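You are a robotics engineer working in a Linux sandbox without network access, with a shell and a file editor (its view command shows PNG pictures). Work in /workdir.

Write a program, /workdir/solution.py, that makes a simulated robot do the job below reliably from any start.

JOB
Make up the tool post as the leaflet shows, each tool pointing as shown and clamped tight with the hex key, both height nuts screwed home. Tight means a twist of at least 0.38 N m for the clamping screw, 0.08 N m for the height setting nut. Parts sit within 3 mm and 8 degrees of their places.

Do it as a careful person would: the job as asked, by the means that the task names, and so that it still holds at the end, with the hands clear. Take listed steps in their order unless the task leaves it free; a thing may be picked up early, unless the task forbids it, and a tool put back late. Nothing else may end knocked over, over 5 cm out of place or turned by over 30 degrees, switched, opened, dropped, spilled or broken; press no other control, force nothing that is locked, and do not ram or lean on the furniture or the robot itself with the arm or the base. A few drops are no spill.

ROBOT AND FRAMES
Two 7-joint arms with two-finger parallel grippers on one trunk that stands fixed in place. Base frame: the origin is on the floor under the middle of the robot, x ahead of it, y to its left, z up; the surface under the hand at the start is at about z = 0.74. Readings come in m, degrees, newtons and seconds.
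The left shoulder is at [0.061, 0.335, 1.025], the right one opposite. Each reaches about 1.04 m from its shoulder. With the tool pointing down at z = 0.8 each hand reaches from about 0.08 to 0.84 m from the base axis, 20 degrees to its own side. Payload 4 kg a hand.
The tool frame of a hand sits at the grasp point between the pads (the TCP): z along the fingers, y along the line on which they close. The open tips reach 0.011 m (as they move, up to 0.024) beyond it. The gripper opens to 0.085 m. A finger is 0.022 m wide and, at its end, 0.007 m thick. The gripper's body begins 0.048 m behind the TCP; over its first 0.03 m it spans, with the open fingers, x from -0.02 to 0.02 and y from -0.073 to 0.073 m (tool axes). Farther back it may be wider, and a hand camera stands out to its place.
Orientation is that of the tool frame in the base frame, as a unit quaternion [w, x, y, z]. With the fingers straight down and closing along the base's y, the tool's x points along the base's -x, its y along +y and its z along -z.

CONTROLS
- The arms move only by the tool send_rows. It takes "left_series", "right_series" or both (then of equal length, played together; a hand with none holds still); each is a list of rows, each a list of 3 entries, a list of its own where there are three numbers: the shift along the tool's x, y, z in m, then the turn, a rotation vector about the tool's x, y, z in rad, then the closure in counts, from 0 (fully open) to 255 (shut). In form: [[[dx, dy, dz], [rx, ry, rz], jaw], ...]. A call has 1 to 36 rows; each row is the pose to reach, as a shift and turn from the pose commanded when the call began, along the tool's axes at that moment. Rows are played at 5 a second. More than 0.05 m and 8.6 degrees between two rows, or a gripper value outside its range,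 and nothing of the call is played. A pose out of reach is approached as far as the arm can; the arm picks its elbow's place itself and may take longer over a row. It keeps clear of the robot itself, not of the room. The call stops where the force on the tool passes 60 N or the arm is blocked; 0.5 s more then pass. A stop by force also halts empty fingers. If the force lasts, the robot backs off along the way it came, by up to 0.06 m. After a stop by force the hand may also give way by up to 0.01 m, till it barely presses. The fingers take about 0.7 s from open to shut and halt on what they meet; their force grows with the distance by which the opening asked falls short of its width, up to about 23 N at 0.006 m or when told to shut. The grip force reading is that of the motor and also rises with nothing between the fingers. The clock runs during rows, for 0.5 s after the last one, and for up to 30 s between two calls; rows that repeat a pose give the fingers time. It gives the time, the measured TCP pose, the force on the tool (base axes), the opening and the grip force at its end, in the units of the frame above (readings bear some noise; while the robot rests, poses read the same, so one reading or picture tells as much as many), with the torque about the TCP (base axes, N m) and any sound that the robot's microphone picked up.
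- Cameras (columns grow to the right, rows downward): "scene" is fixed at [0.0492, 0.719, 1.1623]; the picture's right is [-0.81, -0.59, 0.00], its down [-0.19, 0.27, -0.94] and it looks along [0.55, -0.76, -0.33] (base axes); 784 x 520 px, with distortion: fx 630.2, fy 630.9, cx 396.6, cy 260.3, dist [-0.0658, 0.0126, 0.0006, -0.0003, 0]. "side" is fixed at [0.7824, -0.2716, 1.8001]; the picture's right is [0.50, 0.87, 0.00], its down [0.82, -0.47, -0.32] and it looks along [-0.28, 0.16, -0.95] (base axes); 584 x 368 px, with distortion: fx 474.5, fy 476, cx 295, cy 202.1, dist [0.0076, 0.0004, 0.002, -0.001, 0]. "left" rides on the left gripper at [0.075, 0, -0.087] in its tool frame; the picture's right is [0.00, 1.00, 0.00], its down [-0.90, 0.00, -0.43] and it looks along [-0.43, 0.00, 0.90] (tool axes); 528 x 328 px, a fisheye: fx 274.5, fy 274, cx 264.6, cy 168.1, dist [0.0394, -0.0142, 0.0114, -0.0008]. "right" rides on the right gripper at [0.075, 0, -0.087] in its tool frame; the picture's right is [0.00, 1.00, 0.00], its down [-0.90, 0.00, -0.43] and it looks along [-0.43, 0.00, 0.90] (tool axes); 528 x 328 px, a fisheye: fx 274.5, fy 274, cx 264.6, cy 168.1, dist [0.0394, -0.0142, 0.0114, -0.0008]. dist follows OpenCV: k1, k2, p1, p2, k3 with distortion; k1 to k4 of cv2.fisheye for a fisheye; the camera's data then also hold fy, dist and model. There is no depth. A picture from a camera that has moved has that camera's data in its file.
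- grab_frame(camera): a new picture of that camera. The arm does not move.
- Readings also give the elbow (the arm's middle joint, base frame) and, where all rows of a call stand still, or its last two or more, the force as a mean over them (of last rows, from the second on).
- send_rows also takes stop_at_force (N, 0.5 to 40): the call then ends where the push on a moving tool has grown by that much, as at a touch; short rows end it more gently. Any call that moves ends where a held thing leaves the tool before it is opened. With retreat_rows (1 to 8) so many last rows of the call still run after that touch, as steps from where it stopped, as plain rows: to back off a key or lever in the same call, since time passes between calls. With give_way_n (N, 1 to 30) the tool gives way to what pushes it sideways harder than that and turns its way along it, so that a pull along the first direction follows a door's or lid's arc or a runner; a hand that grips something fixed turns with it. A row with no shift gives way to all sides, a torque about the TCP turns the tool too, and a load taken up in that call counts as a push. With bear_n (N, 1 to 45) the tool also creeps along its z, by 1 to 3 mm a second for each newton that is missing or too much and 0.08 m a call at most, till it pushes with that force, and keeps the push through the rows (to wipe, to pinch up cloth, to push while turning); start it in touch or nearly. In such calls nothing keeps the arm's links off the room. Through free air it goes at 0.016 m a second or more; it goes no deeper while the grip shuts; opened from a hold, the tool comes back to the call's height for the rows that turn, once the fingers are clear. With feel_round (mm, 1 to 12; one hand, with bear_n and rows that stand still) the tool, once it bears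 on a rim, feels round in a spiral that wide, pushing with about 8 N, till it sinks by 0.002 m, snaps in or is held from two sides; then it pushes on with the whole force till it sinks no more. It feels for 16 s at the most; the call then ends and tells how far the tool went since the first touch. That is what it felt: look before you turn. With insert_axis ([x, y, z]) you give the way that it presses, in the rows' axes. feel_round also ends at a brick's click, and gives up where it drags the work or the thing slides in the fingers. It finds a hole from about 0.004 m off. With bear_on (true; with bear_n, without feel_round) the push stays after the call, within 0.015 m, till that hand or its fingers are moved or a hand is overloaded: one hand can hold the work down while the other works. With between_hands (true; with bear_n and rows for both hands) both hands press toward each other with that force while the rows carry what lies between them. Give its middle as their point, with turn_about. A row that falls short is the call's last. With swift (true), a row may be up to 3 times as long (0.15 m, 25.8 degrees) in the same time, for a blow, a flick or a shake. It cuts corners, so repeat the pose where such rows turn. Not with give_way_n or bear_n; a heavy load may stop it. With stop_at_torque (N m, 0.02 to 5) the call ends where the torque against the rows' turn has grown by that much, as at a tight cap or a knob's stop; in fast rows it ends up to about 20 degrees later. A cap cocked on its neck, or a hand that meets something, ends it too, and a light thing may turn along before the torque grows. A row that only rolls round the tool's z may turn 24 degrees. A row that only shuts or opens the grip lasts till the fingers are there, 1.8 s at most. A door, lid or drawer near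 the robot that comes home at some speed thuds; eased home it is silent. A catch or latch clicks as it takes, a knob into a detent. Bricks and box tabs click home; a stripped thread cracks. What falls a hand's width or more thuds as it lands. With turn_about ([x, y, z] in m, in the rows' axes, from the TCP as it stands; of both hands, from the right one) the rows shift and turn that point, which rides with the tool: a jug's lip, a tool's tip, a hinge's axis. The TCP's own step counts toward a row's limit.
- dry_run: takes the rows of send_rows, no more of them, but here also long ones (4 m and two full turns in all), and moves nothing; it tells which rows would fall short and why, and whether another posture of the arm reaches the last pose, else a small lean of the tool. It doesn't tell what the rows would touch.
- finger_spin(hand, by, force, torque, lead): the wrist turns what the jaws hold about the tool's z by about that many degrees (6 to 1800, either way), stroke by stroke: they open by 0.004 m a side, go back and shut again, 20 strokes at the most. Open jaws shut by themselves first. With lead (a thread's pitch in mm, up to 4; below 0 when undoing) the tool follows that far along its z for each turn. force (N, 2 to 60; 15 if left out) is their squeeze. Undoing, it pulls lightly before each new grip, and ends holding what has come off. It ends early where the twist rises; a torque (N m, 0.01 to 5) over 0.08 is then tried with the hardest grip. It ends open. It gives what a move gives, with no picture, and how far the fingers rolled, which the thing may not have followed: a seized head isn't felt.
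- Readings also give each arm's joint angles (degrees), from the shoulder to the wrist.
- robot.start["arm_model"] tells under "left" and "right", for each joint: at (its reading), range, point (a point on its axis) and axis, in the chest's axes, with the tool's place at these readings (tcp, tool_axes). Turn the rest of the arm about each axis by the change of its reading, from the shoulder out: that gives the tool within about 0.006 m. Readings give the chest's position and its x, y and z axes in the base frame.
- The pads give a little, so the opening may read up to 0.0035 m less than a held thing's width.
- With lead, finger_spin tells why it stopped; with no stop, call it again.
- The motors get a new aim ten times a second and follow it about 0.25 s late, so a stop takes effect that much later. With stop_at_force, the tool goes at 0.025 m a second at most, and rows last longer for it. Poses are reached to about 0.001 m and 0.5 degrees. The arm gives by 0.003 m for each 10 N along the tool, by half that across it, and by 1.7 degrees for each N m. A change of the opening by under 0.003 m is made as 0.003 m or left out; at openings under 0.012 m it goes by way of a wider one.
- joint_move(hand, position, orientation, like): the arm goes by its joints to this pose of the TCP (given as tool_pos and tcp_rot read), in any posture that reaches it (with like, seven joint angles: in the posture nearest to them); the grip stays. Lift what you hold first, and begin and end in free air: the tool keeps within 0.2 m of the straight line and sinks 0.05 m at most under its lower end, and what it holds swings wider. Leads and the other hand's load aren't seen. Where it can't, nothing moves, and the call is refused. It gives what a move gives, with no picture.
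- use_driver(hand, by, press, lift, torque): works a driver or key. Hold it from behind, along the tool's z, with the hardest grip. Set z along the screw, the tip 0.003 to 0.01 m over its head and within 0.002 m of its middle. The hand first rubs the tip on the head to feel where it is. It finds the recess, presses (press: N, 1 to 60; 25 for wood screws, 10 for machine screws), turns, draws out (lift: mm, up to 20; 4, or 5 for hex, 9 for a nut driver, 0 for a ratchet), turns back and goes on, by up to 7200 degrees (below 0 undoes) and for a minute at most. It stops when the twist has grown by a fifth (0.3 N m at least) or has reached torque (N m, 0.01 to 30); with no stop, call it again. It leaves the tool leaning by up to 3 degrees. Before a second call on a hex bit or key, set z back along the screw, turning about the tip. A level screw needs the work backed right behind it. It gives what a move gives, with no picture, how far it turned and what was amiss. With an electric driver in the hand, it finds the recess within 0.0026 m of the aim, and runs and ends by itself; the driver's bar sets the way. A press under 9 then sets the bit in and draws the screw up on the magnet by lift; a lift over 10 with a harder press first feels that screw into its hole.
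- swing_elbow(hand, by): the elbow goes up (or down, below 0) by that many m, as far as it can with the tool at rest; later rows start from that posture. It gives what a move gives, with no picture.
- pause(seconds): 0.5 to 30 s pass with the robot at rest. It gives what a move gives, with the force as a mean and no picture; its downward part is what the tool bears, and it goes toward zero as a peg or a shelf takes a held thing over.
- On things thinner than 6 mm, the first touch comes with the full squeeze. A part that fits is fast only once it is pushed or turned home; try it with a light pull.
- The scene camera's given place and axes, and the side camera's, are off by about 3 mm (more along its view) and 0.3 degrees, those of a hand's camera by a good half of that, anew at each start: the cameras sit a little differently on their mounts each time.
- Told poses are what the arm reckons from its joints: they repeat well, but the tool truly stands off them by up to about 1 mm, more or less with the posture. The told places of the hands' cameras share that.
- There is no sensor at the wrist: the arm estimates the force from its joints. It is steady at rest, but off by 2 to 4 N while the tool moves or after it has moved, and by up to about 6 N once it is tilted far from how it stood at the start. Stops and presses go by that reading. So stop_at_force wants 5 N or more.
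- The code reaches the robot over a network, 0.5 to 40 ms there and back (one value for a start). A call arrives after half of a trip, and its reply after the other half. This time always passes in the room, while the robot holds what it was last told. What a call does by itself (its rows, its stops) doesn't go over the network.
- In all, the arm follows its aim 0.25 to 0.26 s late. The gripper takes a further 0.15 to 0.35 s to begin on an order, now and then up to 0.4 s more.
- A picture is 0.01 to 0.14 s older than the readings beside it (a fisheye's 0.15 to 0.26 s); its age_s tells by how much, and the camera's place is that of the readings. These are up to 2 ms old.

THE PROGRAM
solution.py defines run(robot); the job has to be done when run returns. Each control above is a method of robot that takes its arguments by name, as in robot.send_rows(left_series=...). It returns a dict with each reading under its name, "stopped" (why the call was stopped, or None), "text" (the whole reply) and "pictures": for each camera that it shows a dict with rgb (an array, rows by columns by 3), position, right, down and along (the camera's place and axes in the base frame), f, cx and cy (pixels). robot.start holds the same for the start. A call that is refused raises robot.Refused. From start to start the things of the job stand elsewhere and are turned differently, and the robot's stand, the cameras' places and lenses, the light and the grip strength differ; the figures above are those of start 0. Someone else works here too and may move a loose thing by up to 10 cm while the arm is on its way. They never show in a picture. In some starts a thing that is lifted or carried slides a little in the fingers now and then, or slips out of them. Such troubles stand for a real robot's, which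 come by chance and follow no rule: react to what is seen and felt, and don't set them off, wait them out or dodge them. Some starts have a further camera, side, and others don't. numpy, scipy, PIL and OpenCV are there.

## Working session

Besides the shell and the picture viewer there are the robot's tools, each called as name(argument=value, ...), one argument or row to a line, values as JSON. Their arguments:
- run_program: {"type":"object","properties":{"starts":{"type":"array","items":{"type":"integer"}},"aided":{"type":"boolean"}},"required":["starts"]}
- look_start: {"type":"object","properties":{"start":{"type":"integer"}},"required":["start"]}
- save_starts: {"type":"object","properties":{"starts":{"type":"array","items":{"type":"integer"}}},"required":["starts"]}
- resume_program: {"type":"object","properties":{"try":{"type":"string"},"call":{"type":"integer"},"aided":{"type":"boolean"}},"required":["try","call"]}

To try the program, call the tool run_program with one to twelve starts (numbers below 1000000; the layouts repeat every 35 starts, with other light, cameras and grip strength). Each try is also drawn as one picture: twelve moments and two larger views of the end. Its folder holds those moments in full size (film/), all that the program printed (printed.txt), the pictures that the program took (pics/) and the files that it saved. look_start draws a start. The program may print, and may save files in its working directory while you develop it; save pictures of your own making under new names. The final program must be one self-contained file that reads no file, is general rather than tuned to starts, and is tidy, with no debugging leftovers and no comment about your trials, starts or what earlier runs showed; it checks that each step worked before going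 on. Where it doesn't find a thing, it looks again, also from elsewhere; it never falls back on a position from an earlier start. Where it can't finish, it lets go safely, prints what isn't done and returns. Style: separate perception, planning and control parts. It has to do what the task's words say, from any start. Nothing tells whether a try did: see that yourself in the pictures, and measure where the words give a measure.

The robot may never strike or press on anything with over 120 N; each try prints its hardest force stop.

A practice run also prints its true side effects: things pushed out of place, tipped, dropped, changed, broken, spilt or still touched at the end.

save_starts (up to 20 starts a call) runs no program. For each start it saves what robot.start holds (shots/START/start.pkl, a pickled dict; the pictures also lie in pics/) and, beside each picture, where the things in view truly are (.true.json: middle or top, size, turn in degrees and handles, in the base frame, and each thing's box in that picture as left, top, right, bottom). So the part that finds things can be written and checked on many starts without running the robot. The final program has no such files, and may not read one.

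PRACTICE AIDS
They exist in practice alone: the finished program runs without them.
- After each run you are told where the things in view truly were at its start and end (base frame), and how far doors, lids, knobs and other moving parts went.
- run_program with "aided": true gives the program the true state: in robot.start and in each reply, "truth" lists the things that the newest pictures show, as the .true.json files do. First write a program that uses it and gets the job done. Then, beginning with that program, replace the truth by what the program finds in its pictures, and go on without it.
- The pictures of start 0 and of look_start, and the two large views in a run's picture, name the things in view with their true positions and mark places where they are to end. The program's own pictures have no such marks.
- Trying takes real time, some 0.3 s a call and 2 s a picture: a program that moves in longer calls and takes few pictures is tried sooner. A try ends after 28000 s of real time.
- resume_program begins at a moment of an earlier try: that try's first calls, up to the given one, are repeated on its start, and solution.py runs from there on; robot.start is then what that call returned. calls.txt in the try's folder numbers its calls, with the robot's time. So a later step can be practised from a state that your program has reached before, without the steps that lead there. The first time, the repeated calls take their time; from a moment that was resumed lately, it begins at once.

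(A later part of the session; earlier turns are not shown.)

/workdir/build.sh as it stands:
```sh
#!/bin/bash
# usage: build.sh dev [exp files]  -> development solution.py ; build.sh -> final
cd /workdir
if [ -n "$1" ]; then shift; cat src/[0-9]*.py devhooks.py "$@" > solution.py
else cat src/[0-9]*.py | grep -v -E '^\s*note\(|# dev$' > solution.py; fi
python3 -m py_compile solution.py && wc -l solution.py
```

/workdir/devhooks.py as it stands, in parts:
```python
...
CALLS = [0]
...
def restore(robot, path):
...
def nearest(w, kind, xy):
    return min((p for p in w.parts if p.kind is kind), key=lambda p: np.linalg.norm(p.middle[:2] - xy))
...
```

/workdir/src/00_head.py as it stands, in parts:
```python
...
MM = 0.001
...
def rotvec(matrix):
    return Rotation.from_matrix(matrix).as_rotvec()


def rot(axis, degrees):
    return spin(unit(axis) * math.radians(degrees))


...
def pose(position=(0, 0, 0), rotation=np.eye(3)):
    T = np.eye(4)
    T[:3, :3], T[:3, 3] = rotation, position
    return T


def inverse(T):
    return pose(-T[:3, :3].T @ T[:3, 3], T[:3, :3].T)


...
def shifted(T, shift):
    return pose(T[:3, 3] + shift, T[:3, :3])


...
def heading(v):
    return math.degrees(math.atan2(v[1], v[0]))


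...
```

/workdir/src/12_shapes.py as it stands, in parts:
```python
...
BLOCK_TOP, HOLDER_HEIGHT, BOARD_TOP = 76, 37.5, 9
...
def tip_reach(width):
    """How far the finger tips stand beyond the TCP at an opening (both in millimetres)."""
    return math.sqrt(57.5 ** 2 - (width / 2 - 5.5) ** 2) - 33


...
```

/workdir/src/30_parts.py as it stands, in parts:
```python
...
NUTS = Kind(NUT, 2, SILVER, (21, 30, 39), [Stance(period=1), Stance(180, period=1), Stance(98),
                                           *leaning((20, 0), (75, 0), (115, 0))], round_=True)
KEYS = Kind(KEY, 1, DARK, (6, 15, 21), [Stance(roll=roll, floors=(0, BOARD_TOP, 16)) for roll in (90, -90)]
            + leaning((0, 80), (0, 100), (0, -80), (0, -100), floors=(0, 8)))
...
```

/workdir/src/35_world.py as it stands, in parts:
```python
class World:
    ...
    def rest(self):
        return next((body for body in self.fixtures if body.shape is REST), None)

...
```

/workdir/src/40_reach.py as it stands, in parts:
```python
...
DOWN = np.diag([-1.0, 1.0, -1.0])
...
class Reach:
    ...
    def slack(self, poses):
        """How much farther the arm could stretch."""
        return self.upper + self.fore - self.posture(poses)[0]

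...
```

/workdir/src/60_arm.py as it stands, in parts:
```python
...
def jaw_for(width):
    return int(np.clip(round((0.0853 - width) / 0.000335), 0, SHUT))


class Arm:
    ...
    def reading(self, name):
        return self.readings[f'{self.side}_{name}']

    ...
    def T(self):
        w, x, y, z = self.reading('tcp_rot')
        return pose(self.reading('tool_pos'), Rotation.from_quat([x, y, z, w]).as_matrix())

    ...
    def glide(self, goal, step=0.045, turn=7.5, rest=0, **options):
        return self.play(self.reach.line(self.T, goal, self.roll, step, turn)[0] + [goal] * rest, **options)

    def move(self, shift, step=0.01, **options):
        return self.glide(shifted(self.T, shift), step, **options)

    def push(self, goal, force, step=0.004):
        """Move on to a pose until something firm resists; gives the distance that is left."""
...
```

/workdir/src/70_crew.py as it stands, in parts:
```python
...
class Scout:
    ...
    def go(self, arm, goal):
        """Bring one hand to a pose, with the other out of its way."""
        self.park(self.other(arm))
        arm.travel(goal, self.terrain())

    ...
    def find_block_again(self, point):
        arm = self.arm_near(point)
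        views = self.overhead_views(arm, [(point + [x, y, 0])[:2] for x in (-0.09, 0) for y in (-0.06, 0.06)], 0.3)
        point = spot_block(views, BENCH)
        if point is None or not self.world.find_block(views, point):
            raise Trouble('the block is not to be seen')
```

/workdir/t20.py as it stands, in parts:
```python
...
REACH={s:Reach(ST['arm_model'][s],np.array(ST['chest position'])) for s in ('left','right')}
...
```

run_program(
  starts=[0,22],
)

```text
start 0: the program ran to its end; ended at 489 s after 329 calls; force stops 0; side effects: none; picture: runs/030_start0/film.png
truly, at the start (base frame, m): locking plunger middle [0.632, -0.467, 0.748], turned -72.0 degrees; cam spindle middle [0.452, -0.312, 0.762], turned 132.0 degrees; spare tool holder middle [0.464, -0.202, 0.773], turned 150.0 degrees; spare turning tool middle [0.689, -0.305, 0.755], turned 101.0 degrees; locking plunger middle [0.728, 0.095, 0.748], turned -130.0 degrees; cam spindle middle [0.58, 0.175, 0.773], turned -90.0 degrees; spare tool holder middle [0.521, 0.354, 0.768], turned 85.0 degrees; spare turning tool middle [0.676, 0.309, 0.755], turned 155.0 degrees; clamping screw middle [0.582, -0.258, 0.765], turned -89.0 degrees; clamping screw middle [0.595, -0.309, 0.754], turned 133.0 degrees; height setting nut middle [0.485, -0.386, 0.755], turned 1.0 degrees; clamping screw middle [0.58, 0.23, 0.765], turned -90.0 degrees; clamping screw middle [0.612, 0.281, 0.754], turned -158.0 degrees; height setting nut middle [0.645, 0.1, 0.755], turned 53.0 degrees; large hex key middle [0.482, -0.057, 0.759], turned -95.0 degrees; second holder board middle [0.605, 0.225, 0.759], turned -90.0 degrees
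truly, at the end (base frame, m): locking plunger middle [0.655, -0.061, 0.793], turned 90.0 degrees; cam spindle middle [0.452, -0.312, 0.762], turned 132.0 degrees; spare tool holder middle [0.464, -0.202, 0.773], turned 150.0 degrees; spare turning tool middle [0.689, -0.305, 0.755], turned 101.0 degrees; locking plunger middle [0.655, 0.021, 0.793], turned -90.0 degrees; cam spindle middle [0.655, 0.002, 0.81], turned 30.0 degrees; spare tool holder middle [0.521, 0.354, 0.768], turned 85.0 degrees; spare turning tool middle [0.676, 0.309, 0.755], turned 155.0 degrees; clamping screw middle [0.582, -0.258, 0.765], turned -89.0 degrees; clamping screw middle [0.595, -0.309, 0.754], turned 133.0 degrees; height setting nut middle [0.485, -0.386, 0.755], turned 1.0 degrees; clamping screw middle [0.58, 0.23, 0.765], turned -90.0 degrees; clamping screw middle [0.612, 0.281, 0.754], turned -158.0 degrees; height setting nut middle [0.645, 0.1, 0.755], turned 53.0 degrees; first holder board middle [0.607, -0.253, 0.759], turned -89.0 degrees
rt [ -0.54 -53.05  46.52] [ 1.4 -0.8 -0.5] 
   189 insert [ -0.54 -53.05  46.52] [ 1.4 -0.8 -0.5] 
   189 insert [ -0.54 -53.05  46.52] [ 1.4 -0.8 -0.5] 
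   189 insert [ -0.54 -53.05  46.52] [ 1.4 -0.8 -0.5] 
   195 flush -0.27 [-0.1 -3.1  0.3] 
   200 block [-0.18  0.03  0.  ] 0.75 
   200 examine [-0.11 -0.12 -0.13] 0.88 
   200 warmth 0.76 
== 200 fit the left spindle 0 t 320.2 wall 264 cpu 80
   200 plan spindle 0.11 pick l g3 tilt19 | place l g3 tilt20
   210 inspect spindle [-0.27  0.21 -0.29] 0.66 
   210 plan spindle 0.11 pick l g3 tilt19 | place l g3 tilt20
   213 hover [0.02 0.07 0.  ] 0.68 0.67 
   215 took 14.0 13.9 23.0 
   217 gauge [-1.08 -0.38  0.12] [-0.26 -0.17 -0.1 ] 0.74 
   217 plan spindle 0.01 place l g3 tilt20
   221 block [0.47 0.32 0.  ] 0.72 
   221 gauge [ 0.67  0.74 -0.41] [ 0.09  0.58 -0.19] 0.71 
   222 insert [-0.59 21.94 78.66] [ 0.5 -1.1 -1.8] 
   223 insert [-0.71 21.13 49.76] [ 1.1  0.8 -1.2] 
   223 insert [-0.71 21.13 49.76] [ 1.1  0.8 -1.2] 
   223 insert [-0.71 21.13 49.76] [ 1.1  0.8 -1.2] 
   223 insert [-0.71 21.13 49.76] [ 1.1  0.8 -1.2] 
   223 insert [-0.71 21.13 49.76] [ 1.1  0.8 -1.2] 
fit the left spindle: the spindle cannot be looked at
== 225 fit the left spindle 1 t 359.9 wall 289 cpu 84
fit the left spindle: the spindle cannot be looked at
== 225 fit the left spindle 2 t 359.9 wall 290 cpu 84
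fit the left spindle: the spindle cannot be looked at
== 225 fit the left spindle 3 t 359.9 wall 290 cpu 85
   275 found [('screw', array([ 595.75, -309.03,  754.87]), np.float64(0.55))] {} 
fit the left spindle: the spindle cannot be looked at
== 275 fit the left spindle 4 t 413.1 wall 332 cpu 94
fit the left spindle: the spindle cannot be looked at
== 275 fit the left spindle 5 t 413.1 wall 333 cpu 95
fit the left spindle: the spindle cannot be looked at
== 275 fit the left spindle 6 t 413.1 wall 333 cpu 95
   327 found [] {} 
fit the left spindle: the spindle cannot be looked at
== 327 take the left hand away 0 t 483.4 wall 380 cpu 101
== 327 take the right hand away 0 t 483.4 wall 380 cpu 101
Not done: fit the left spindle, fit the right spindle, fit the left holder, fit the right holder, fit the left tool, fit the right tool, fit the far left screw, fit the near left screw, fit the far right screw, fit the near right screw, tighten the far left screw, tighten the near left screw, tighten the far right screw, tighten the near right screw, put the key back, fit the left nut, fit the right nut, put the block back

start 22: the program ran to its end; ended at 1389 s after 900 calls; force stops 0; side effects: post base was pushed out of place; picture: runs/030_start22/film.png
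truly, at the start (base frame, m): locking plunger middle [0.651, -0.139, 0.748], turned 172.0 degrees; cam spindle middle [0.622, -0.261, 0.771], turned -133.0 degrees; spare tool holder middle [0.524, -0.275, 0.768], turned 30.0 degrees; spare turning tool middle [0.715, -0.383, 0.746], turned -74.0 degrees; locking plunger middle [0.575, -0.143, 0.748], turned 93.0 degrees; cam spindle middle [0.725, 0.261, 0.771], turned 43.0 degrees; spare tool holder middle [0.795, 0.117, 0.774], turned 51.0 degrees; spare turning tool middle [0.616, 0.121, 0.752], turned 113.0 degrees; clamping screw middle [0.68, -0.27, 0.765], turned -90.0 degrees; clamping screw middle [0.658, -0.302, 0.754], turned -43.0 degrees; height setting nut middle [0.657, 0.05, 0.755], turned 69.0 degrees; clamping screw middle [0.729, 0.191, 0.754], turned 30.0 degrees; clamping screw middle [0.68, 0.28, 0.765], turned -90.0 degrees; height setting nut middle [0.78, 0.268, 0.764], turned -81.0 degrees; first holder board middle [0.705, -0.265, 0.759], turned -90.0 degrees; large hex key middle [0.576, -0.004, 0.759], turned -87.0 degrees
truly, at the end (base frame, m): locking plunger middle [0.674, 0.022, 0.793], turned -91.0 degrees; cam spindle middle [0.622, -0.261, 0.771], turned -133.0 degrees; spare tool holder middle [0.524, -0.275, 0.768], turned 30.0 degrees; spare turning tool middle [0.715, -0.383, 0.746], turned -74.0 degrees; locking plunger middle [0.672, -0.06, 0.793], turned -90.0 degrees; cam spindle middle [0.674, 0.002, 0.81], turned -91.0 degrees; spare tool holder middle [0.795, 0.117, 0.774], turned 51.0 degrees; spare turning tool middle [0.616, 0.121, 0.752], turned 113.0 degrees; clamping screw middle [0.68, -0.27, 0.765], turned -90.0 degrees; clamping screw middle [0.658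, -0.302, 0.754], turned -43.0 degrees; height setting nut middle [0.664, 0.384, 0.755], turned 45.0 degrees; clamping screw middle [0.729, 0.191, 0.754], turned 30.0 degrees; clamping screw middle [0.68, 0.28, 0.765], turned -90.0 degrees; height setting nut middle [0.78, 0.268, 0.764], turned -81.0 degrees
s held from two sides'] [-1.3  0.2 -0.7]
   758 insert [  0.15 -52.78  46.75] [-1.3  0.2 -0.7] 
   758 insert [  0.15 -52.78  46.75] [-1.3  0.2 -0.7] 
   758 insert [  0.15 -52.78  46.75] [-1.3  0.2 -0.7] 
   758 insert [  0.15 -52.78  46.75] [-1.3  0.2 -0.7] 
   764 flush -0.24 [ 0.  -4.3  1.3] 
   769 block [-0.47  0.04  0.  ] 0.73 
   769 examine [-0.2  -0.25 -0.12] 0.83 
   769 warmth 0.76 
== 769 fit the left spindle 0 t 1215.0 wall 774 cpu 158
   769 plan spindle 0.1 pick l g3 tilt20 | place l g3 tilt19
   779 inspect spindle [-0.16 -0.2  -0.74] 0.56 
   779 plan spindle 0.1 pick l g3 tilt20 | place l g3 tilt19
   783 hover [-0.07 -0.11  0.01] 0.53 0.48 
   785 took 14.0 13.9 43.0 
   787 gauge [-0.39 -0.39  0.41] [0.09 0.2  0.45] 0.61 
   787 plan spindle 0.01 place l g3 tilt19
   791 block [0.36 0.02 0.  ] 0.68 
   791 gauge [ 0.37  0.98 -0.28] [0.45 0.38 0.07] 0.71 
   792 insert [-0.18 20.86 79.28] [-0.2  0.1 -2.2] 
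   793 insert [ 0.04 20.85 49.77] [ 0.8 -1.1 -1. ] 
   793 insert [ 0.04 20.85 49.77] [ 0.8 -1.1 -1. ] 
   793 insert [ 0.04 20.85 49.77] [ 0.8 -1.1 -1. ] 
   793 insert [ 0.04 20.85 49.77] [ 0.8 -1.1 -1. ] 
   793 insert [ 0.04 20.85 49.77] [ 0.8 -1.1 -1. ] 
fit the left spindle: the spindle cannot be looked at
== 795 fit the left spindle 1 t 1262.5 wall 810 cpu 162
fit the left spindle: the spindle cannot be looked at
== 795 fit the left spindle 2 t 1262.5 wall 810 cpu 162
fit the left spindle: the spindle cannot be looked at
== 795 fit the left spindle 3 t 1262.5 wall 811 cpu 163
   845 found [] {} 
fit the left spindle: the spindle cannot be looked at
== 845 fit the left spindle 4 t 1322.0 wall 854 cpu 169
fit the left spindle: the spindle cannot be looked at
== 845 fit the left spindle 5 t 1322.0 wall 854 cpu 170
fit the left spindle: the spindle cannot be looked at
== 845 fit the left spindle 6 t 1322.0 wall 855 cpu 170
   898 found [] {} 
fit the left spindle: the spindle cannot be looked at
== 898 take the left hand away 0 t 1383.5 wall 901 cpu 177
== 898 take the right hand away 0 t 1383.5 wall 901 cpu 177
Not done: fit the left spindle, fit the right spindle, fit the left holder, fit the right holder, fit the left tool, fit the right tool, fit the far left screw, fit the near left screw, fit the far right screw, fit the near right screw, tighten the far left screw, tighten the near left screw, tighten the far right screw, tighten the near right screw, put the key back, fit the left nut, fit the right nut, put the block back
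```

```bash
cd /workdir; cat > pr.sh <<'E'
#!/bin/bash
# usage: pr.sh run [from to]  -> condensed printout
awk -v a=${2:-0} -v b=${3:-99999} '{n=($1=="#"||$1=="==")?$2:$1; if(n ~ /^[0-9]+$/) c=n} c>=a && c<=b' runs/$1/printed.txt | uniq | sed -e 's/  */ /g' -e 's/np.float64//g' -e 's/array//g' | cut -c1-${W:-200}
E
chmod +x pr.sh; ./pr.sh 030_start22 0 760 | head -220
```

```text
== 0 find the things 0 t 0.0 wall 0 cpu 1
 70 survey {} 3 [755.67 -20.56 739.32] 
== 70 draw the block within reach 0 t 93.8 wall 112 cpu 53
 70 plan nut 0.02 pick l g1 tilt0 | place l g1 tilt0
 79 inspect nut [-0.01 -0.64 0.21] 0.63 
 79 plan nut 0.02 pick l g1 tilt0 | place l g1 tilt0
 83 hover [ 0.04 0.25 -0.02] 0.69 0.61 
 85 took 20.5 21.8 43.1 
 87 gauge [-0.14 0.69 0.13] [ 0.54 -0.26 0. ] 0.63 
 87 plan nut 0.01 place l g1 tilt0
 91 gauge [-0.2 -0.65 0.26] [-0.44 -1.5 -0.01] 0.69 
 100 shoved [ 0.6 -1.7 -0.1] [-35.98 -1.88 -0.25] -28.18 
 108 rest [ 0.13 0.4 -0.03] 0.75 
 114 shoved [ 6.6 -1. 11.5] [-90.71 -1.47 12.77] -89.0 
 # 116 200.2 send_rows ['stopped in row 4 (right hand): the held thing left the tool'] [-0.6 -1.3 0.3]
 132 shoved [17.2 -1.1 6. ] [-47.47 -3.57 10.53] -53.0 
 152 shoved [15.1 1.3 1.6] [-18.42 3.62 6.06] -20.0 
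draw the block within reach: the block did not come within reach
== 168 draw the block within reach 1 t 274.6 wall 222 cpu 69
 174 shoved [16.5 -1.1 -0.5] [-12.24 2.8 5.09] -14.0 
 196 shoved [16.6 -2.3 0.4] [-11.67 2.13 4.63] -14.0 
 218 shoved [15.9 -2. 0.8] [-12.11 2.19 4.19] -14.0 
draw the block within reach: the block did not come within reach
== 234 draw the block within reach 2 t 387.6 wall 283 cpu 77
 240 shoved [13.2 -1.2 -1.2] [-10.97 1.99 3.52] -11.0 
 262 shoved [13.1 -0.8 -0.1] [-11.31 2.1 3.87] -11.0 
 284 shoved [12.5 -1.9 -0.4] [-11.32 1.65 3.87] -11.0 
draw the block within reach: the block did not come within reach
== 300 draw the block within reach 3 t 494.7 wall 339 cpu 86
 352 gone key [534.58 -13.57 758.59] 
 352 found [('key', ([537.86, -11.78, 758.91]), (0.42))] {} 
 358 shoved [11.4 -2.4 -1.3] [-11.38 2.41 3.97] -11.0 
 380 shoved [13.3 -2.2 -0.8] [-11.11 2.01 3.88] -11.0 
 402 shoved [11.9 -2.5 -1.7] [-11.62 2.18 4.35] -11.0 
draw the block within reach: the block did not come within reach
== 418 draw the block within reach 4 t 680.5 wall 452 cpu 114
 424 shoved [12.9 -3.4 -0.1] [-11.44 1.79 3.92] -11.0 
 446 shoved [12.4 -1.2 -0.2] [-11.32 1.9 4.16] -11.0 
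 468 shoved [11.3 -2.1 0.4] [-11.38 1.47 4.01] -11.0 
draw the block within reach: the block did not come within reach
== 484 draw the block within reach 5 t 791.4 wall 509 cpu 123
 490 shoved [12.6 -1.4 -1.8] [-11.13 2.44 3.84] -11.0 
 512 shoved [12. -0.2 1.5] [-11.11 1.98 3.98] -11.0 
 534 shoved [12. 0.4 -0.9] [-11.3 1.73 3.78] -11.0 
draw the block within reach: the block did not come within reach
== 550 draw the block within reach 6 t 902.5 wall 569 cpu 132
 602 found [] {} 
 608 shoved [11.8 -1.4 -0.8] [-11.61 1.82 3.87] -11.0 
 630 shoved [10.1 -2.7 -1.2] [-11.33 1.62 4. ] -11.0 
== 646 fit the left plunger 0 t 1037.5 wall 652 cpu 143
 646 plan plunger 8.2 pick r g12 tilt0 | put r g12 tilt0 @[0.54 0.15 0.74] | pick l g1 tilt0 | place l g1 tilt0
 653 inspect plunger [-0.49 0.1 0.75] 0.63 
 653 plan plunger 8.19 pick r g13 tilt0 | put r g13 tilt0 @[0.54 0.15 0.74] | pick l g1 tilt0 | place l g1 tilt0
 656 hover [ 0.19 -0.58 0.01] 0.62 0.26 
fit the left plunger: a plunger is not where it should be
== 656 fit the left plunger 1 t 1050.5 wall 662 cpu 145
 675 found [('plunger', ([ 651.31, -139.85, 746.9 ]), (0.7))] {} 
 675 plan plunger 8.2 pick r g13 tilt0 | put r g13 tilt0 @[0.54 0.15 0.74] | pick l g1 tilt0 | place l g1 tilt0
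 682 inspect plunger [0.06 0.37 1. ] 0.64 
 682 plan plunger 8.19 pick r g13 tilt0 | put r g13 tilt0 @[0.54 0.15 0.74] | pick l g1 tilt0 | place l g1 tilt0
 686 hover [ 0. -0.26 -0.03] 0.62 0.61 
 688 took 20.0 19.8 43.5 
 690 gauge [-0.91 0.66 0.82] [ 0.08 2.26 -0.25] 0.82 
 690 plan plunger 8.17 put r g13 tilt0 @[0.54 0.15 0.74] | pick l g1 tilt0 | place l g1 tilt0
 694 gauge [ 1.54 0.28 -1.32] [ 0.28 -5.48 -0.13] 0.89 
 698 plan plunger 3.1 pick l g1 tilt0 | place l g1 tilt0
 708 inspect plunger [ 0.05 0.6 -0.08] 0.72 
 708 plan plunger 3.1 pick l g1 tilt0 | place l g1 tilt0
 712 hover [-0.02 0.24 -0.07] 0.7 0.42 
 714 took 16.0 15.8 42.6 
 716 gauge [0.18 0.45 0.9 ] [ 0.21 -2.1 -1.2 ] 0.75 
 716 plan plunger 3.08 place l g1 tilt0
 720 block [-0.28 0.09 0. ] 0.58 
 720 gauge [ 1.12 -1.38 -0.18] [-0.89 1.45 1.06] 0.72 
 721 insert [-0.07 64.1 45.87] [ 0.8 1.4 -1. ] 
 722 insert [-0.19 52.83 45.26] [ 0.3 0.1 -3.3] 
 728 flush 0.74 [-2. 3.5 0.3] 
 733 block [-0.35 -0.29 0. ] 0.67 
 733 examine [ 0. 0.29 -0.2 ] 0.78 
 733 warmth 0.75 
== 733 fit the right plunger 0 t 1155.8 wall 733 cpu 155
 733 plan plunger 3.05 pick r g1 tilt1 | place r g1 tilt0
 743 inspect plunger [0.23 0.02 0.63] 0.7 
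 743 plan plunger 3.02 pick r g1 tilt0 | place r g1 tilt0
 747 hover [-0.06 0.09 -0.01] 0.71 0.72 
 749 took 16.0 15.8 42.9 
 751 gauge [-0.73 0.29 0.6 ] [-0. -1.92 -0.41] 0.78 
 751 plan plunger 3.01 place r g1 tilt0
 755 block [0.56 0.49 0. ] 0.74 
 755 gauge [ 0.29 0.62 -0.81] [-0.14 5.84 -0.6 ] 0.85 
 756 insert [ 0.76 -63.79 45.95] [-2.2 0.6 0.1] 
 # 757 1195.0 send_rows ['stopped in row 4 (right hand): force'] [-2.2 1.2 0.6]
 757 insert [ 0.74 -60.71 45.81] [-2.2 1.2 0.6] 
 # 758 1202.0 send_rows ['the right tool went since the first touch: [-0.0002, -0.0001, 0.0005]', 'stopped in row 10 (right hand): it sank and bears again, or is held from two sides'] [-1.3 0.2 -0.7]
 758 insert [ 0.15 -52.78 46.75] [-1.3 0.2 -0.7] 
```

```bash
cd /workdir; ls runs/030_start22/*.state | head -3; sed -n 100,116p runs/030_start22/calls.txt | cut -c1-200; python3 - <<'E'
exec(open('t20.py').read())
r=REACH['left']; print(r.upper,r.fore,r.hand,r.shoulder)
for t in (10,14,18,22,26):
    print(t,[round(float(REACH['right'].slack(pose([0.755+0.042+0.011,y,0.74+0.076-0.02],rot(Y,-t)@DOWN)@pose(-0.018*Z)))*1000) for y in (-0.12,-0.07,-0.02)])
E
```

```text
runs/030_start22/c0000.state
runs/030_start22/c0070.state
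runs/030_start22/c0168.state
100 171.3 s send_rows
101 172.4 s send_rows
102 173.9 s send_rows
103 175.2 s send_rows
104 176.3 s send_rows
105 176.4 s grab_frame
106 178.9 s send_rows
107 180.0 s send_rows
108 180.0 s grab_frame
109 183.5 s send_rows
110 184.6 s send_rows
111 188.5 s send_rows
112 189.6 s send_rows
113 191.3 s send_rows
114 197.5 s send_rows
115 199.1 s send_rows
116 200.2 s send_rows
0.42074090602174635 0.3144611422735725 0.30950016155084636 [0.0608 0.3354 1.025 ]
10 [3, -13, -33]
14 [24, 8, -12]
18 [46, 29, 9]
22 [67, 49, 29]
26 [88, 70, 48]
```

View /workdir/runs/030_start22/film.png

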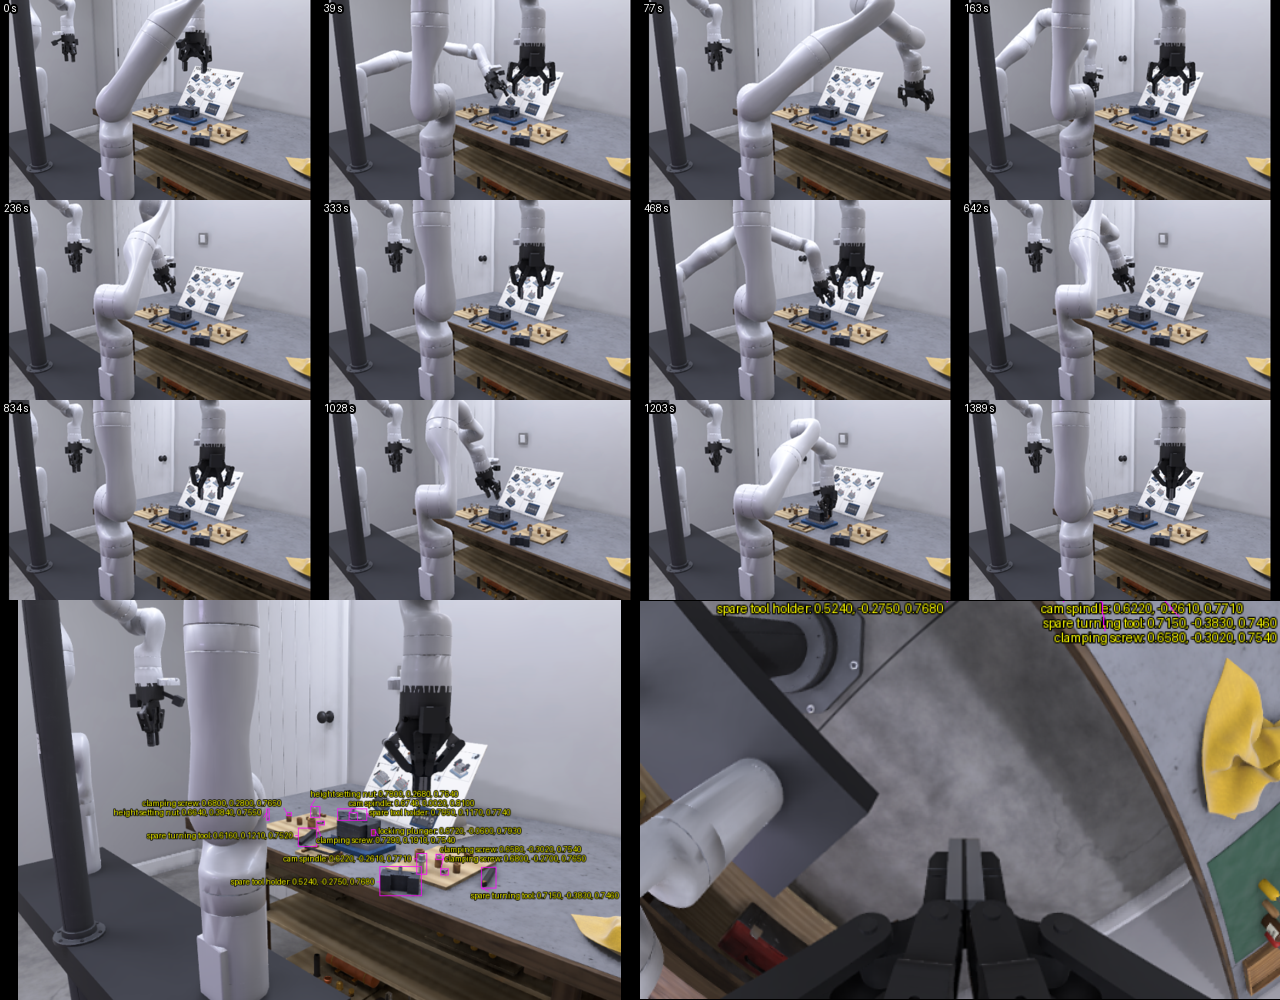

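```bash
cd /workdir; cat > e8.py <<'E'
def run(robot):
    job = restore(robot, '030_start22/c0070'); w = job.world; L, R = job.arms; CALLS[0] = 108
    n = nearest(w, NUTS, (0.657, 0.05)); n.T = shifted(n.T, [0.007, 0.334, 0])
    w.rest.T = shifted(w.rest.T, -0.028 * X); k = nearest(w, KEYS, (0.5, 0)); k.T = shifted(k.T, -0.028 * X)
    arm = R
    for tilt, depth, dist in ((19, 0.022, 0.045), (10, 0.022, 0.035)):
        face = w.block.T @ pose(np.array([41.9, 0, BLOCK_TOP]) * MM)
        touch = face @ pose(rotation=rot(Y, -tilt) @ DOWN) @ inverse(pose(np.array([11, 0, tip_reach(50)]) * MM - depth * Z))
        start = min([shifted(touch @ pose(rotation=rot(Z, t)), 0.006 * X) for t in (0, 180)], key=arm.reach.strain)
        arm.jaw = jaw_for(0.05)
        job.go(arm, shifted(start, 0.03 * Z)); arm.push(start, 10, step=0.01)
        print('slack', arm.reach.slack(start))
        def st(n): print(n, (arm.T - start)[:3, 3] / MM, np.degrees(rotvec(arm.T[:3, :3] @ start[:3, :3].T)), arm.force, arm.reading('moment'), arm.width, arm.reading('joint angles'))
        st('start')
        for d in np.arange(0.006, dist + 0.012, 0.006):
            arm.glide(shifted(start, -d * X), step=0.003, rest=2); st(round(d / MM))
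        arm.move(0.008 * X, rest=2); st('back'); arm.move(0.04 * Z)
        job.find_block_again(w.block.T[:3, 3] - dist * X); print(w.block.T[:3, 3] / MM, heading(w.block.T[:3, 0]))
    for tilt in (24,):
        face = w.block.T @ pose(np.array([-41.9, 0, 48]) * MM)
        touch = face @ pose(rotation=rot(Y, -tilt) @ DOWN) @ inverse(pose(np.array([-11, 0, tip_reach(50)]) * MM))
        start = min([shifted(touch @ pose(rotation=rot(Z, t)), -0.006 * X) for t in (0, 180)], key=arm.reach.strain)
        job.go(arm, shifted(start, 0.03 * Z)); arm.push(start, 10, step=0.01)
        st('start')
        for d in np.arange(0.006, 0.03, 0.006):
            arm.glide(shifted(start, d * X), step=0.003, rest=2); st(round(d / MM))
        arm.glide(shifted(start, 0.09 * X), step=0.004, rest=2); st('end')
        arm.move(-0.012 * X, rest=2); st('back'); arm.move(0.04 * Z)
        job.find_block_again(w.block.T[:3, 3] + 0.08 * X); print(w.block.T[:3, 3] / MM, heading(w.block.T[:3, 0]))
E
./build.sh dev e8.py
```

```text
2606 solution.py
```

resume_program(
  try="030_start22",
  call=108,
)

```text
start 22: the program ran to its end; ended at 302 s after 77 calls; force stops 0; side effects: none; picture: runs/031_start22/film.png
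truly, at the start (base frame, m): locking plunger middle [0.651, -0.139, 0.748], turned 172.0 degrees; cam spindle middle [0.622, -0.261, 0.771], turned -133.0 degrees; spare tool holder middle [0.524, -0.275, 0.768], turned 30.0 degrees; spare turning tool middle [0.715, -0.383, 0.746], turned -74.0 degrees; locking plunger middle [0.575, -0.143, 0.748], turned 93.0 degrees; cam spindle middle [0.725, 0.261, 0.771], turned 43.0 degrees; spare tool holder middle [0.795, 0.117, 0.774], turned 51.0 degrees; spare turning tool middle [0.616, 0.121, 0.752], turned 113.0 degrees; clamping screw middle [0.68, -0.27, 0.765], turned -90.0 degrees; clamping screw middle [0.658, -0.302, 0.754], turned -43.0 degrees; height setting nut middle [0.657, 0.05, 0.755], turned 69.0 degrees; clamping screw middle [0.729, 0.191, 0.754], turned 30.0 degrees; clamping screw middle [0.68, 0.28, 0.765], turned -90.0 degrees; height setting nut middle [0.78, 0.268, 0.764], turned -81.0 degrees; first holder board middle [0.705, -0.265, 0.759], turned -90.0 degrees; large hex key middle [0.576, -0.004, 0.759], turned -87.0 degrees
truly, at the end (base frame, m): locking plunger middle [0.651, -0.139, 0.748], turned 172.0 degrees; cam spindle middle [0.622, -0.261, 0.771], turned -133.0 degrees; spare tool holder middle [0.524, -0.275, 0.768], turned 30.0 degrees; spare turning tool middle [0.715, -0.383, 0.746], turned -74.0 degrees; locking plunger middle [0.575, -0.143, 0.748], turned 93.0 degrees; cam spindle middle [0.725, 0.261, 0.771], turned 43.0 degrees; spare tool holder middle [0.795, 0.117, 0.774], turned 51.0 degrees; spare turning tool middle [0.616, 0.121, 0.752], turned 113.0 degrees; clamping screw middle [0.68, -0.27, 0.765], turned -90.0 degrees; clamping screw middle [0.658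, -0.302, 0.754], turned -43.0 degrees; height setting nut middle [0.664, 0.384, 0.755], turned 45.0 degrees; clamping screw middle [0.729, 0.191, 0.754], turned 30.0 degrees; clamping screw middle [0.68, 0.28, 0.765], turned -90.0 degrees; height setting nut middle [0.78, 0.268, 0.764], turned -81.0 degrees; tool post block middle [0.754, -0.022, 0.781], turned -90.0 degrees; large hex key middle [0.55, -0.005, 0.759], turned -87.0 degrees
0.2  0.31 0.26] [18.2  1.5 15.2] [0.16, 0.5, 0.06] 0.05 [11.9, 73.5, -58.2, 43.6, 70.0, 69.5, 128.3]
back [-53.04   2.34  -9.29] [0.09 0.89 0.24] [8.  0.2 9.2] [0.2, 0.23, -0.08] 0.05 [12.5, 74.6, -58.1, 41.7, 69.7, 69.9, 129.5]
[705.   -19.89 739.25] 0.5335894656827915
slack 0.003779319602406628
start [ 0.21 -0.    0.43] [-0.13  0.36 -0.43] [-0.1 -1.   0.9] [0.31, 0.2, 0.12] 0.0495 [20.8, 79.8, -56.0, 14.2, 60.0, 84.0, 147.4]
6 [-5.99  0.4   0.43] [ 0.14 -0.1   0.51] [ 0.7 -0.3 -0.3] [0.15, 0.26, 0.07] 0.0495 [18.0, 78.3, -59.4, 21.8, 63.3, 81.8, 143.9]
12 [-6.49 -0.3   0.23] [ 0.08 -0.67 -0.07] [13.9  5.8 -1. ] [-0.02, 0.15, 0.13] 0.0495 [17.1, 77.7, -59.1, 24.6, 63.5, 80.7, 141.8]
18 [-15.59  -3.4    2.03] [-0.09 -0.21 -0.77] [15.   0.8 -0.2] [0.19, 0.2, 0.05] 0.0495 [15.8, 76.4, -58.9, 28.6, 63.2, 80.3, 139.1]
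24 [-19.69  -3.4    2.93] [ 0.01 -0.21 -0.65] [20.3 -2.2  2.6] [0.36, 0.12, 0.03] 0.05 [15.1, 75.8, -58.9, 30.8, 63.0, 79.7, 138.0]
30 [-28.79  -0.8    3.53] [ 0.06 -0.33  0.16] [22.1 -2.2  6.3] [0.2, 0.1, -0.01] 0.0495 [14.0, 74.7, -58.8, 35.1, 63.0, 78.4, 136.2]
36 [-34.69   0.5    3.93] [ 0.15 -0.55  0.4 ] [23.1 -1.1 10. ] [0.05, 0.13, 0.04] 0.05 [13.3, 73.8, -58.7, 38.0, 63.0, 77.3, 134.5]
42 [-40.99   1.1    3.63] [-0.06  0.02  0.15] [24.4  0.6 13.3] [-0.09, 0.11, 0.16] 0.05 [13.1, 73.6, -58.7, 39.0, 62.6, 77.6, 133.8]
back [-40.09   2.6   -1.77] [-0.07  0.94  0.27] [12.8 -0.6 10.1] [-0.06, 0.28, 0.08] 0.05 [14.1, 74.6, -58.6, 36.3, 62.1, 78.7, 135.3]
[668.05 -19.26 739.48] 1.1104444425797642
start [-0.33  0.43 -0.28] [-0.12 -0.13  0.03] [1.  0.6 1.7] [0.04, 0.39, -0.04] 0.0495 [23.4, 48.8, -22.1, 90.5, 58.1, 36.0, -80.8]
6 [ 5.57 -0.87  0.02] [-0.12 -0.13  0.03] [-1.6 -1.9  0.8] [0.17, 0.32, 0.02] 0.0495 [22.8, 49.2, -22.4, 89.4, 57.6, 36.4, -79.6]
12 [ 5.97 -0.07 -0.08] [-0.33  0.57 -0.13] [-13.5  -4.3   4. ] [0.0, 0.39, -0.16] 0.0508 [22.4, 49.7, -23.2, 88.4, 56.5, 37.4, -78.2]
18 [14.27  5.03 -1.48] [0.18 0.57 0.22] [-18.1   0.6   3.9] [-0.02, 0.45, -0.14] 0.0505 [22.1, 50.6, -23.5, 86.7, 55.9, 37.5, -76.7]
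24 [22.87  1.73 -0.68] [0.2  0.1  0.69] [-18.7   1.8   1.5] [0.06, 0.39, 0.13] 0.0508 [21.4, 50.9, -23.4, 86.1, 56.1, 37.0, -75.6]
end [92.17 -2.27  1.42] [-0.08 -0.24 -0.19] [-14.6   0.6   1.3] [0.04, 0.61, 0.18] 0.0508 [18.4, 56.9, -25.6, 72.2, 52.2, 42.6, -64.5]
back [89.77 -7.47  4.12] [-0.04 -0.96 -0.89] [ 0.  -1.2  0.2] [0.21, 0.24, 0.26] 0.05 [18.1, 56.0, -25.7, 74.1, 54.0, 41.9, -67.2]
[754.62 -22.8  739.62] 0.487901434146959
```

```bash
cd /workdir; cat mont.py; python3 mont.py v/a.png 4 0.8 runs/030_start22/o0{653,656,686,690,694,712,716,720_gauge,751,755_gauge,783,787}*.jpg; ./pr.sh 030_start0 0 200
```

```text
import sys,cv2,numpy as np
def mont(files,cols,out,scale=1.0,labels=None):
    ims=[cv2.imread(f) if isinstance(f,str) else f for f in files]
    ims=[cv2.resize(i,None,fx=scale,fy=scale,interpolation=cv2.INTER_AREA if scale<1 else cv2.INTER_CUBIC) for i in ims]
    h=max(i.shape[0] for i in ims);w=max(i.shape[1] for i in ims)
    rows=(len(ims)+cols-1)//cols
    M=np.zeros((rows*h,cols*w,3),np.uint8)
    for k,i in enumerate(ims):
        r,c=divmod(k,cols);M[r*h:r*h+i.shape[0],c*w:c*w+i.shape[1]]=i
        if labels: cv2.putText(M,str(labels[k]),(c*w+3,r*h+14),0,0.5,(0,255,255),1)
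    cv2.imwrite(out,M)
if __name__=='__main__':
    mont(sys.argv[4:],int(sys.argv[2]),sys.argv[1],float(sys.argv[3]),[f.split('/')[-1] for f in sys.argv[4:]])
== 0 find the things 0 t 0.0 wall 0 cpu 1
 76 survey {'screw': 1} 3 [655.13 -19.82 739.24] 
== 76 draw the block within reach 0 t 101.8 wall 130 cpu 66
== 76 fit the left plunger 0 t 101.8 wall 130 cpu 66
 76 plan plunger 3.43 pick l g1 tilt0 | place l g1 tilt0
 85 inspect plunger [-0.3 -3.1 0.37] 0.13 
fit the left plunger: a plunger is not where it should be
== 85 fit the left plunger 1 t 147.5 wall 148 cpu 67
 104 found [('plunger', ([742.49, 68.16, 747.15]), (0.73))] {'screw': 1} 
 104 plan plunger 8.73 pick r g4 tilt19 | put r g4 tilt20 @[0.53 0.07 0.74] | pick l g1 tilt0 | place l g1 tilt0
 113 inspect plunger [-0.13 -0.36 0.72] 0.63 
 113 plan plunger 8.69 pick r g4 tilt20 | put r g4 tilt20 @[0.53 0.07 0.74] | pick l g1 tilt0 | place l g1 tilt0
 117 hover [ 0.06 -0. -0.05] 0.6 0.48 
 119 took 16.0 15.8 23.1 
 121 gauge [-0.54 0.35 0.9 ] [-0.14 1.79 0.45] 0.71 
 121 plan plunger 8.03 put r g4 tilt20 @[0.53 0.07 0.74] | pick l g1 tilt0 | place l g1 tilt0
 125 gauge [-0.55 0.01 -0.17] [ 0.17 0.22 -0.41] 0.74 
 129 plan plunger 3.03 pick l g1 tilt0 | place l g1 tilt0
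 139 inspect plunger [-1.35 -0.05 -0.04] 0.79 
 139 plan plunger 3.03 pick l g1 tilt0 | place l g1 tilt0
 143 hover [0.13 0.04 0.02] 0.79 0.72 
 145 took 16.0 15.8 23.0 
 147 gauge [-0.53 -0.43 0.69] [-0.16 -1.94 -1.39] 0.75 
 147 plan plunger 3.01 place l g1 tilt0
 151 block [0.05 0.34 0. ] 0.75 
 151 gauge [ 0.48 -0.66 -0.58] [-0.61 4.27 2.73] 0.69 
 152 insert [ 0.49 64.23 45.84] [ 1.5 -0.6 -2.5] 
 153 insert [ 0.18 53.19 46.13] [ 3.2 1.1 -0.8] 
 159 flush -0.09 [1.1 4.4 0.5] 
 164 block [ 0.49 -0.26 0. ] 0.73 
 164 examine [ 0.06 0.19 -0.1 ] 0.82 
 164 warmth 0.74 
== 164 fit the right plunger 0 t 266.8 wall 227 cpu 77
 164 plan plunger 3.05 pick r g1 tilt0 | place r g1 tilt0
 174 inspect plunger [-0.45 0.34 0.4 ] 0.75 
 174 plan plunger 3.02 pick r g1 tilt0 | place r g1 tilt0
 178 hover [ 0.2 0.1 -0.03] 0.73 0.62 
 180 took 16.0 15.8 22.6 
 182 gauge [-0.7 -1.09 0.4 ] [-0.36 -2.45 0.92] 0.84 
 182 plan plunger 3.01 place r g1 tilt0
 186 block [-0.17 -0.36 0. ] 0.69 
 186 gauge [ 0.24 1.11 -0.36] [ 0.42 4.13 -2.48] 0.81 
 187 insert [ -0.27 -64.03 46.04] [ 1.1 -0.4 0.3] 
 # 188 302.7 send_rows ['stopped in row 4 (right hand): force'] [ 1. -0.4 0.5]
 188 insert [ 0.97 -61. 45.05] [ 1. -0.4 0.5] 
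 # 189 307.4 send_rows ['the right tool went since the first touch: [-0.0011, 0.0082, 0.0012]', 'stopped in row 10 (right hand): it sank and bears again, or is held from two sides'] [ 1.4 -0.8 -0.5]
 189 insert [ -0.54 -53.05 46.52] [ 1.4 -0.8 -0.5] 
 195 flush -0.27 [-0.1 -3.1 0.3] 
 200 block [-0.18 0.03 0. ] 0.75 
 200 examine [-0.11 -0.12 -0.13] 0.88 
 200 warmth 0.76 
== 200 fit the left spindle 0 t 320.2 wall 264 cpu 80
 200 plan spindle 0.11 pick l g3 tilt19 | place l g3 tilt20
```

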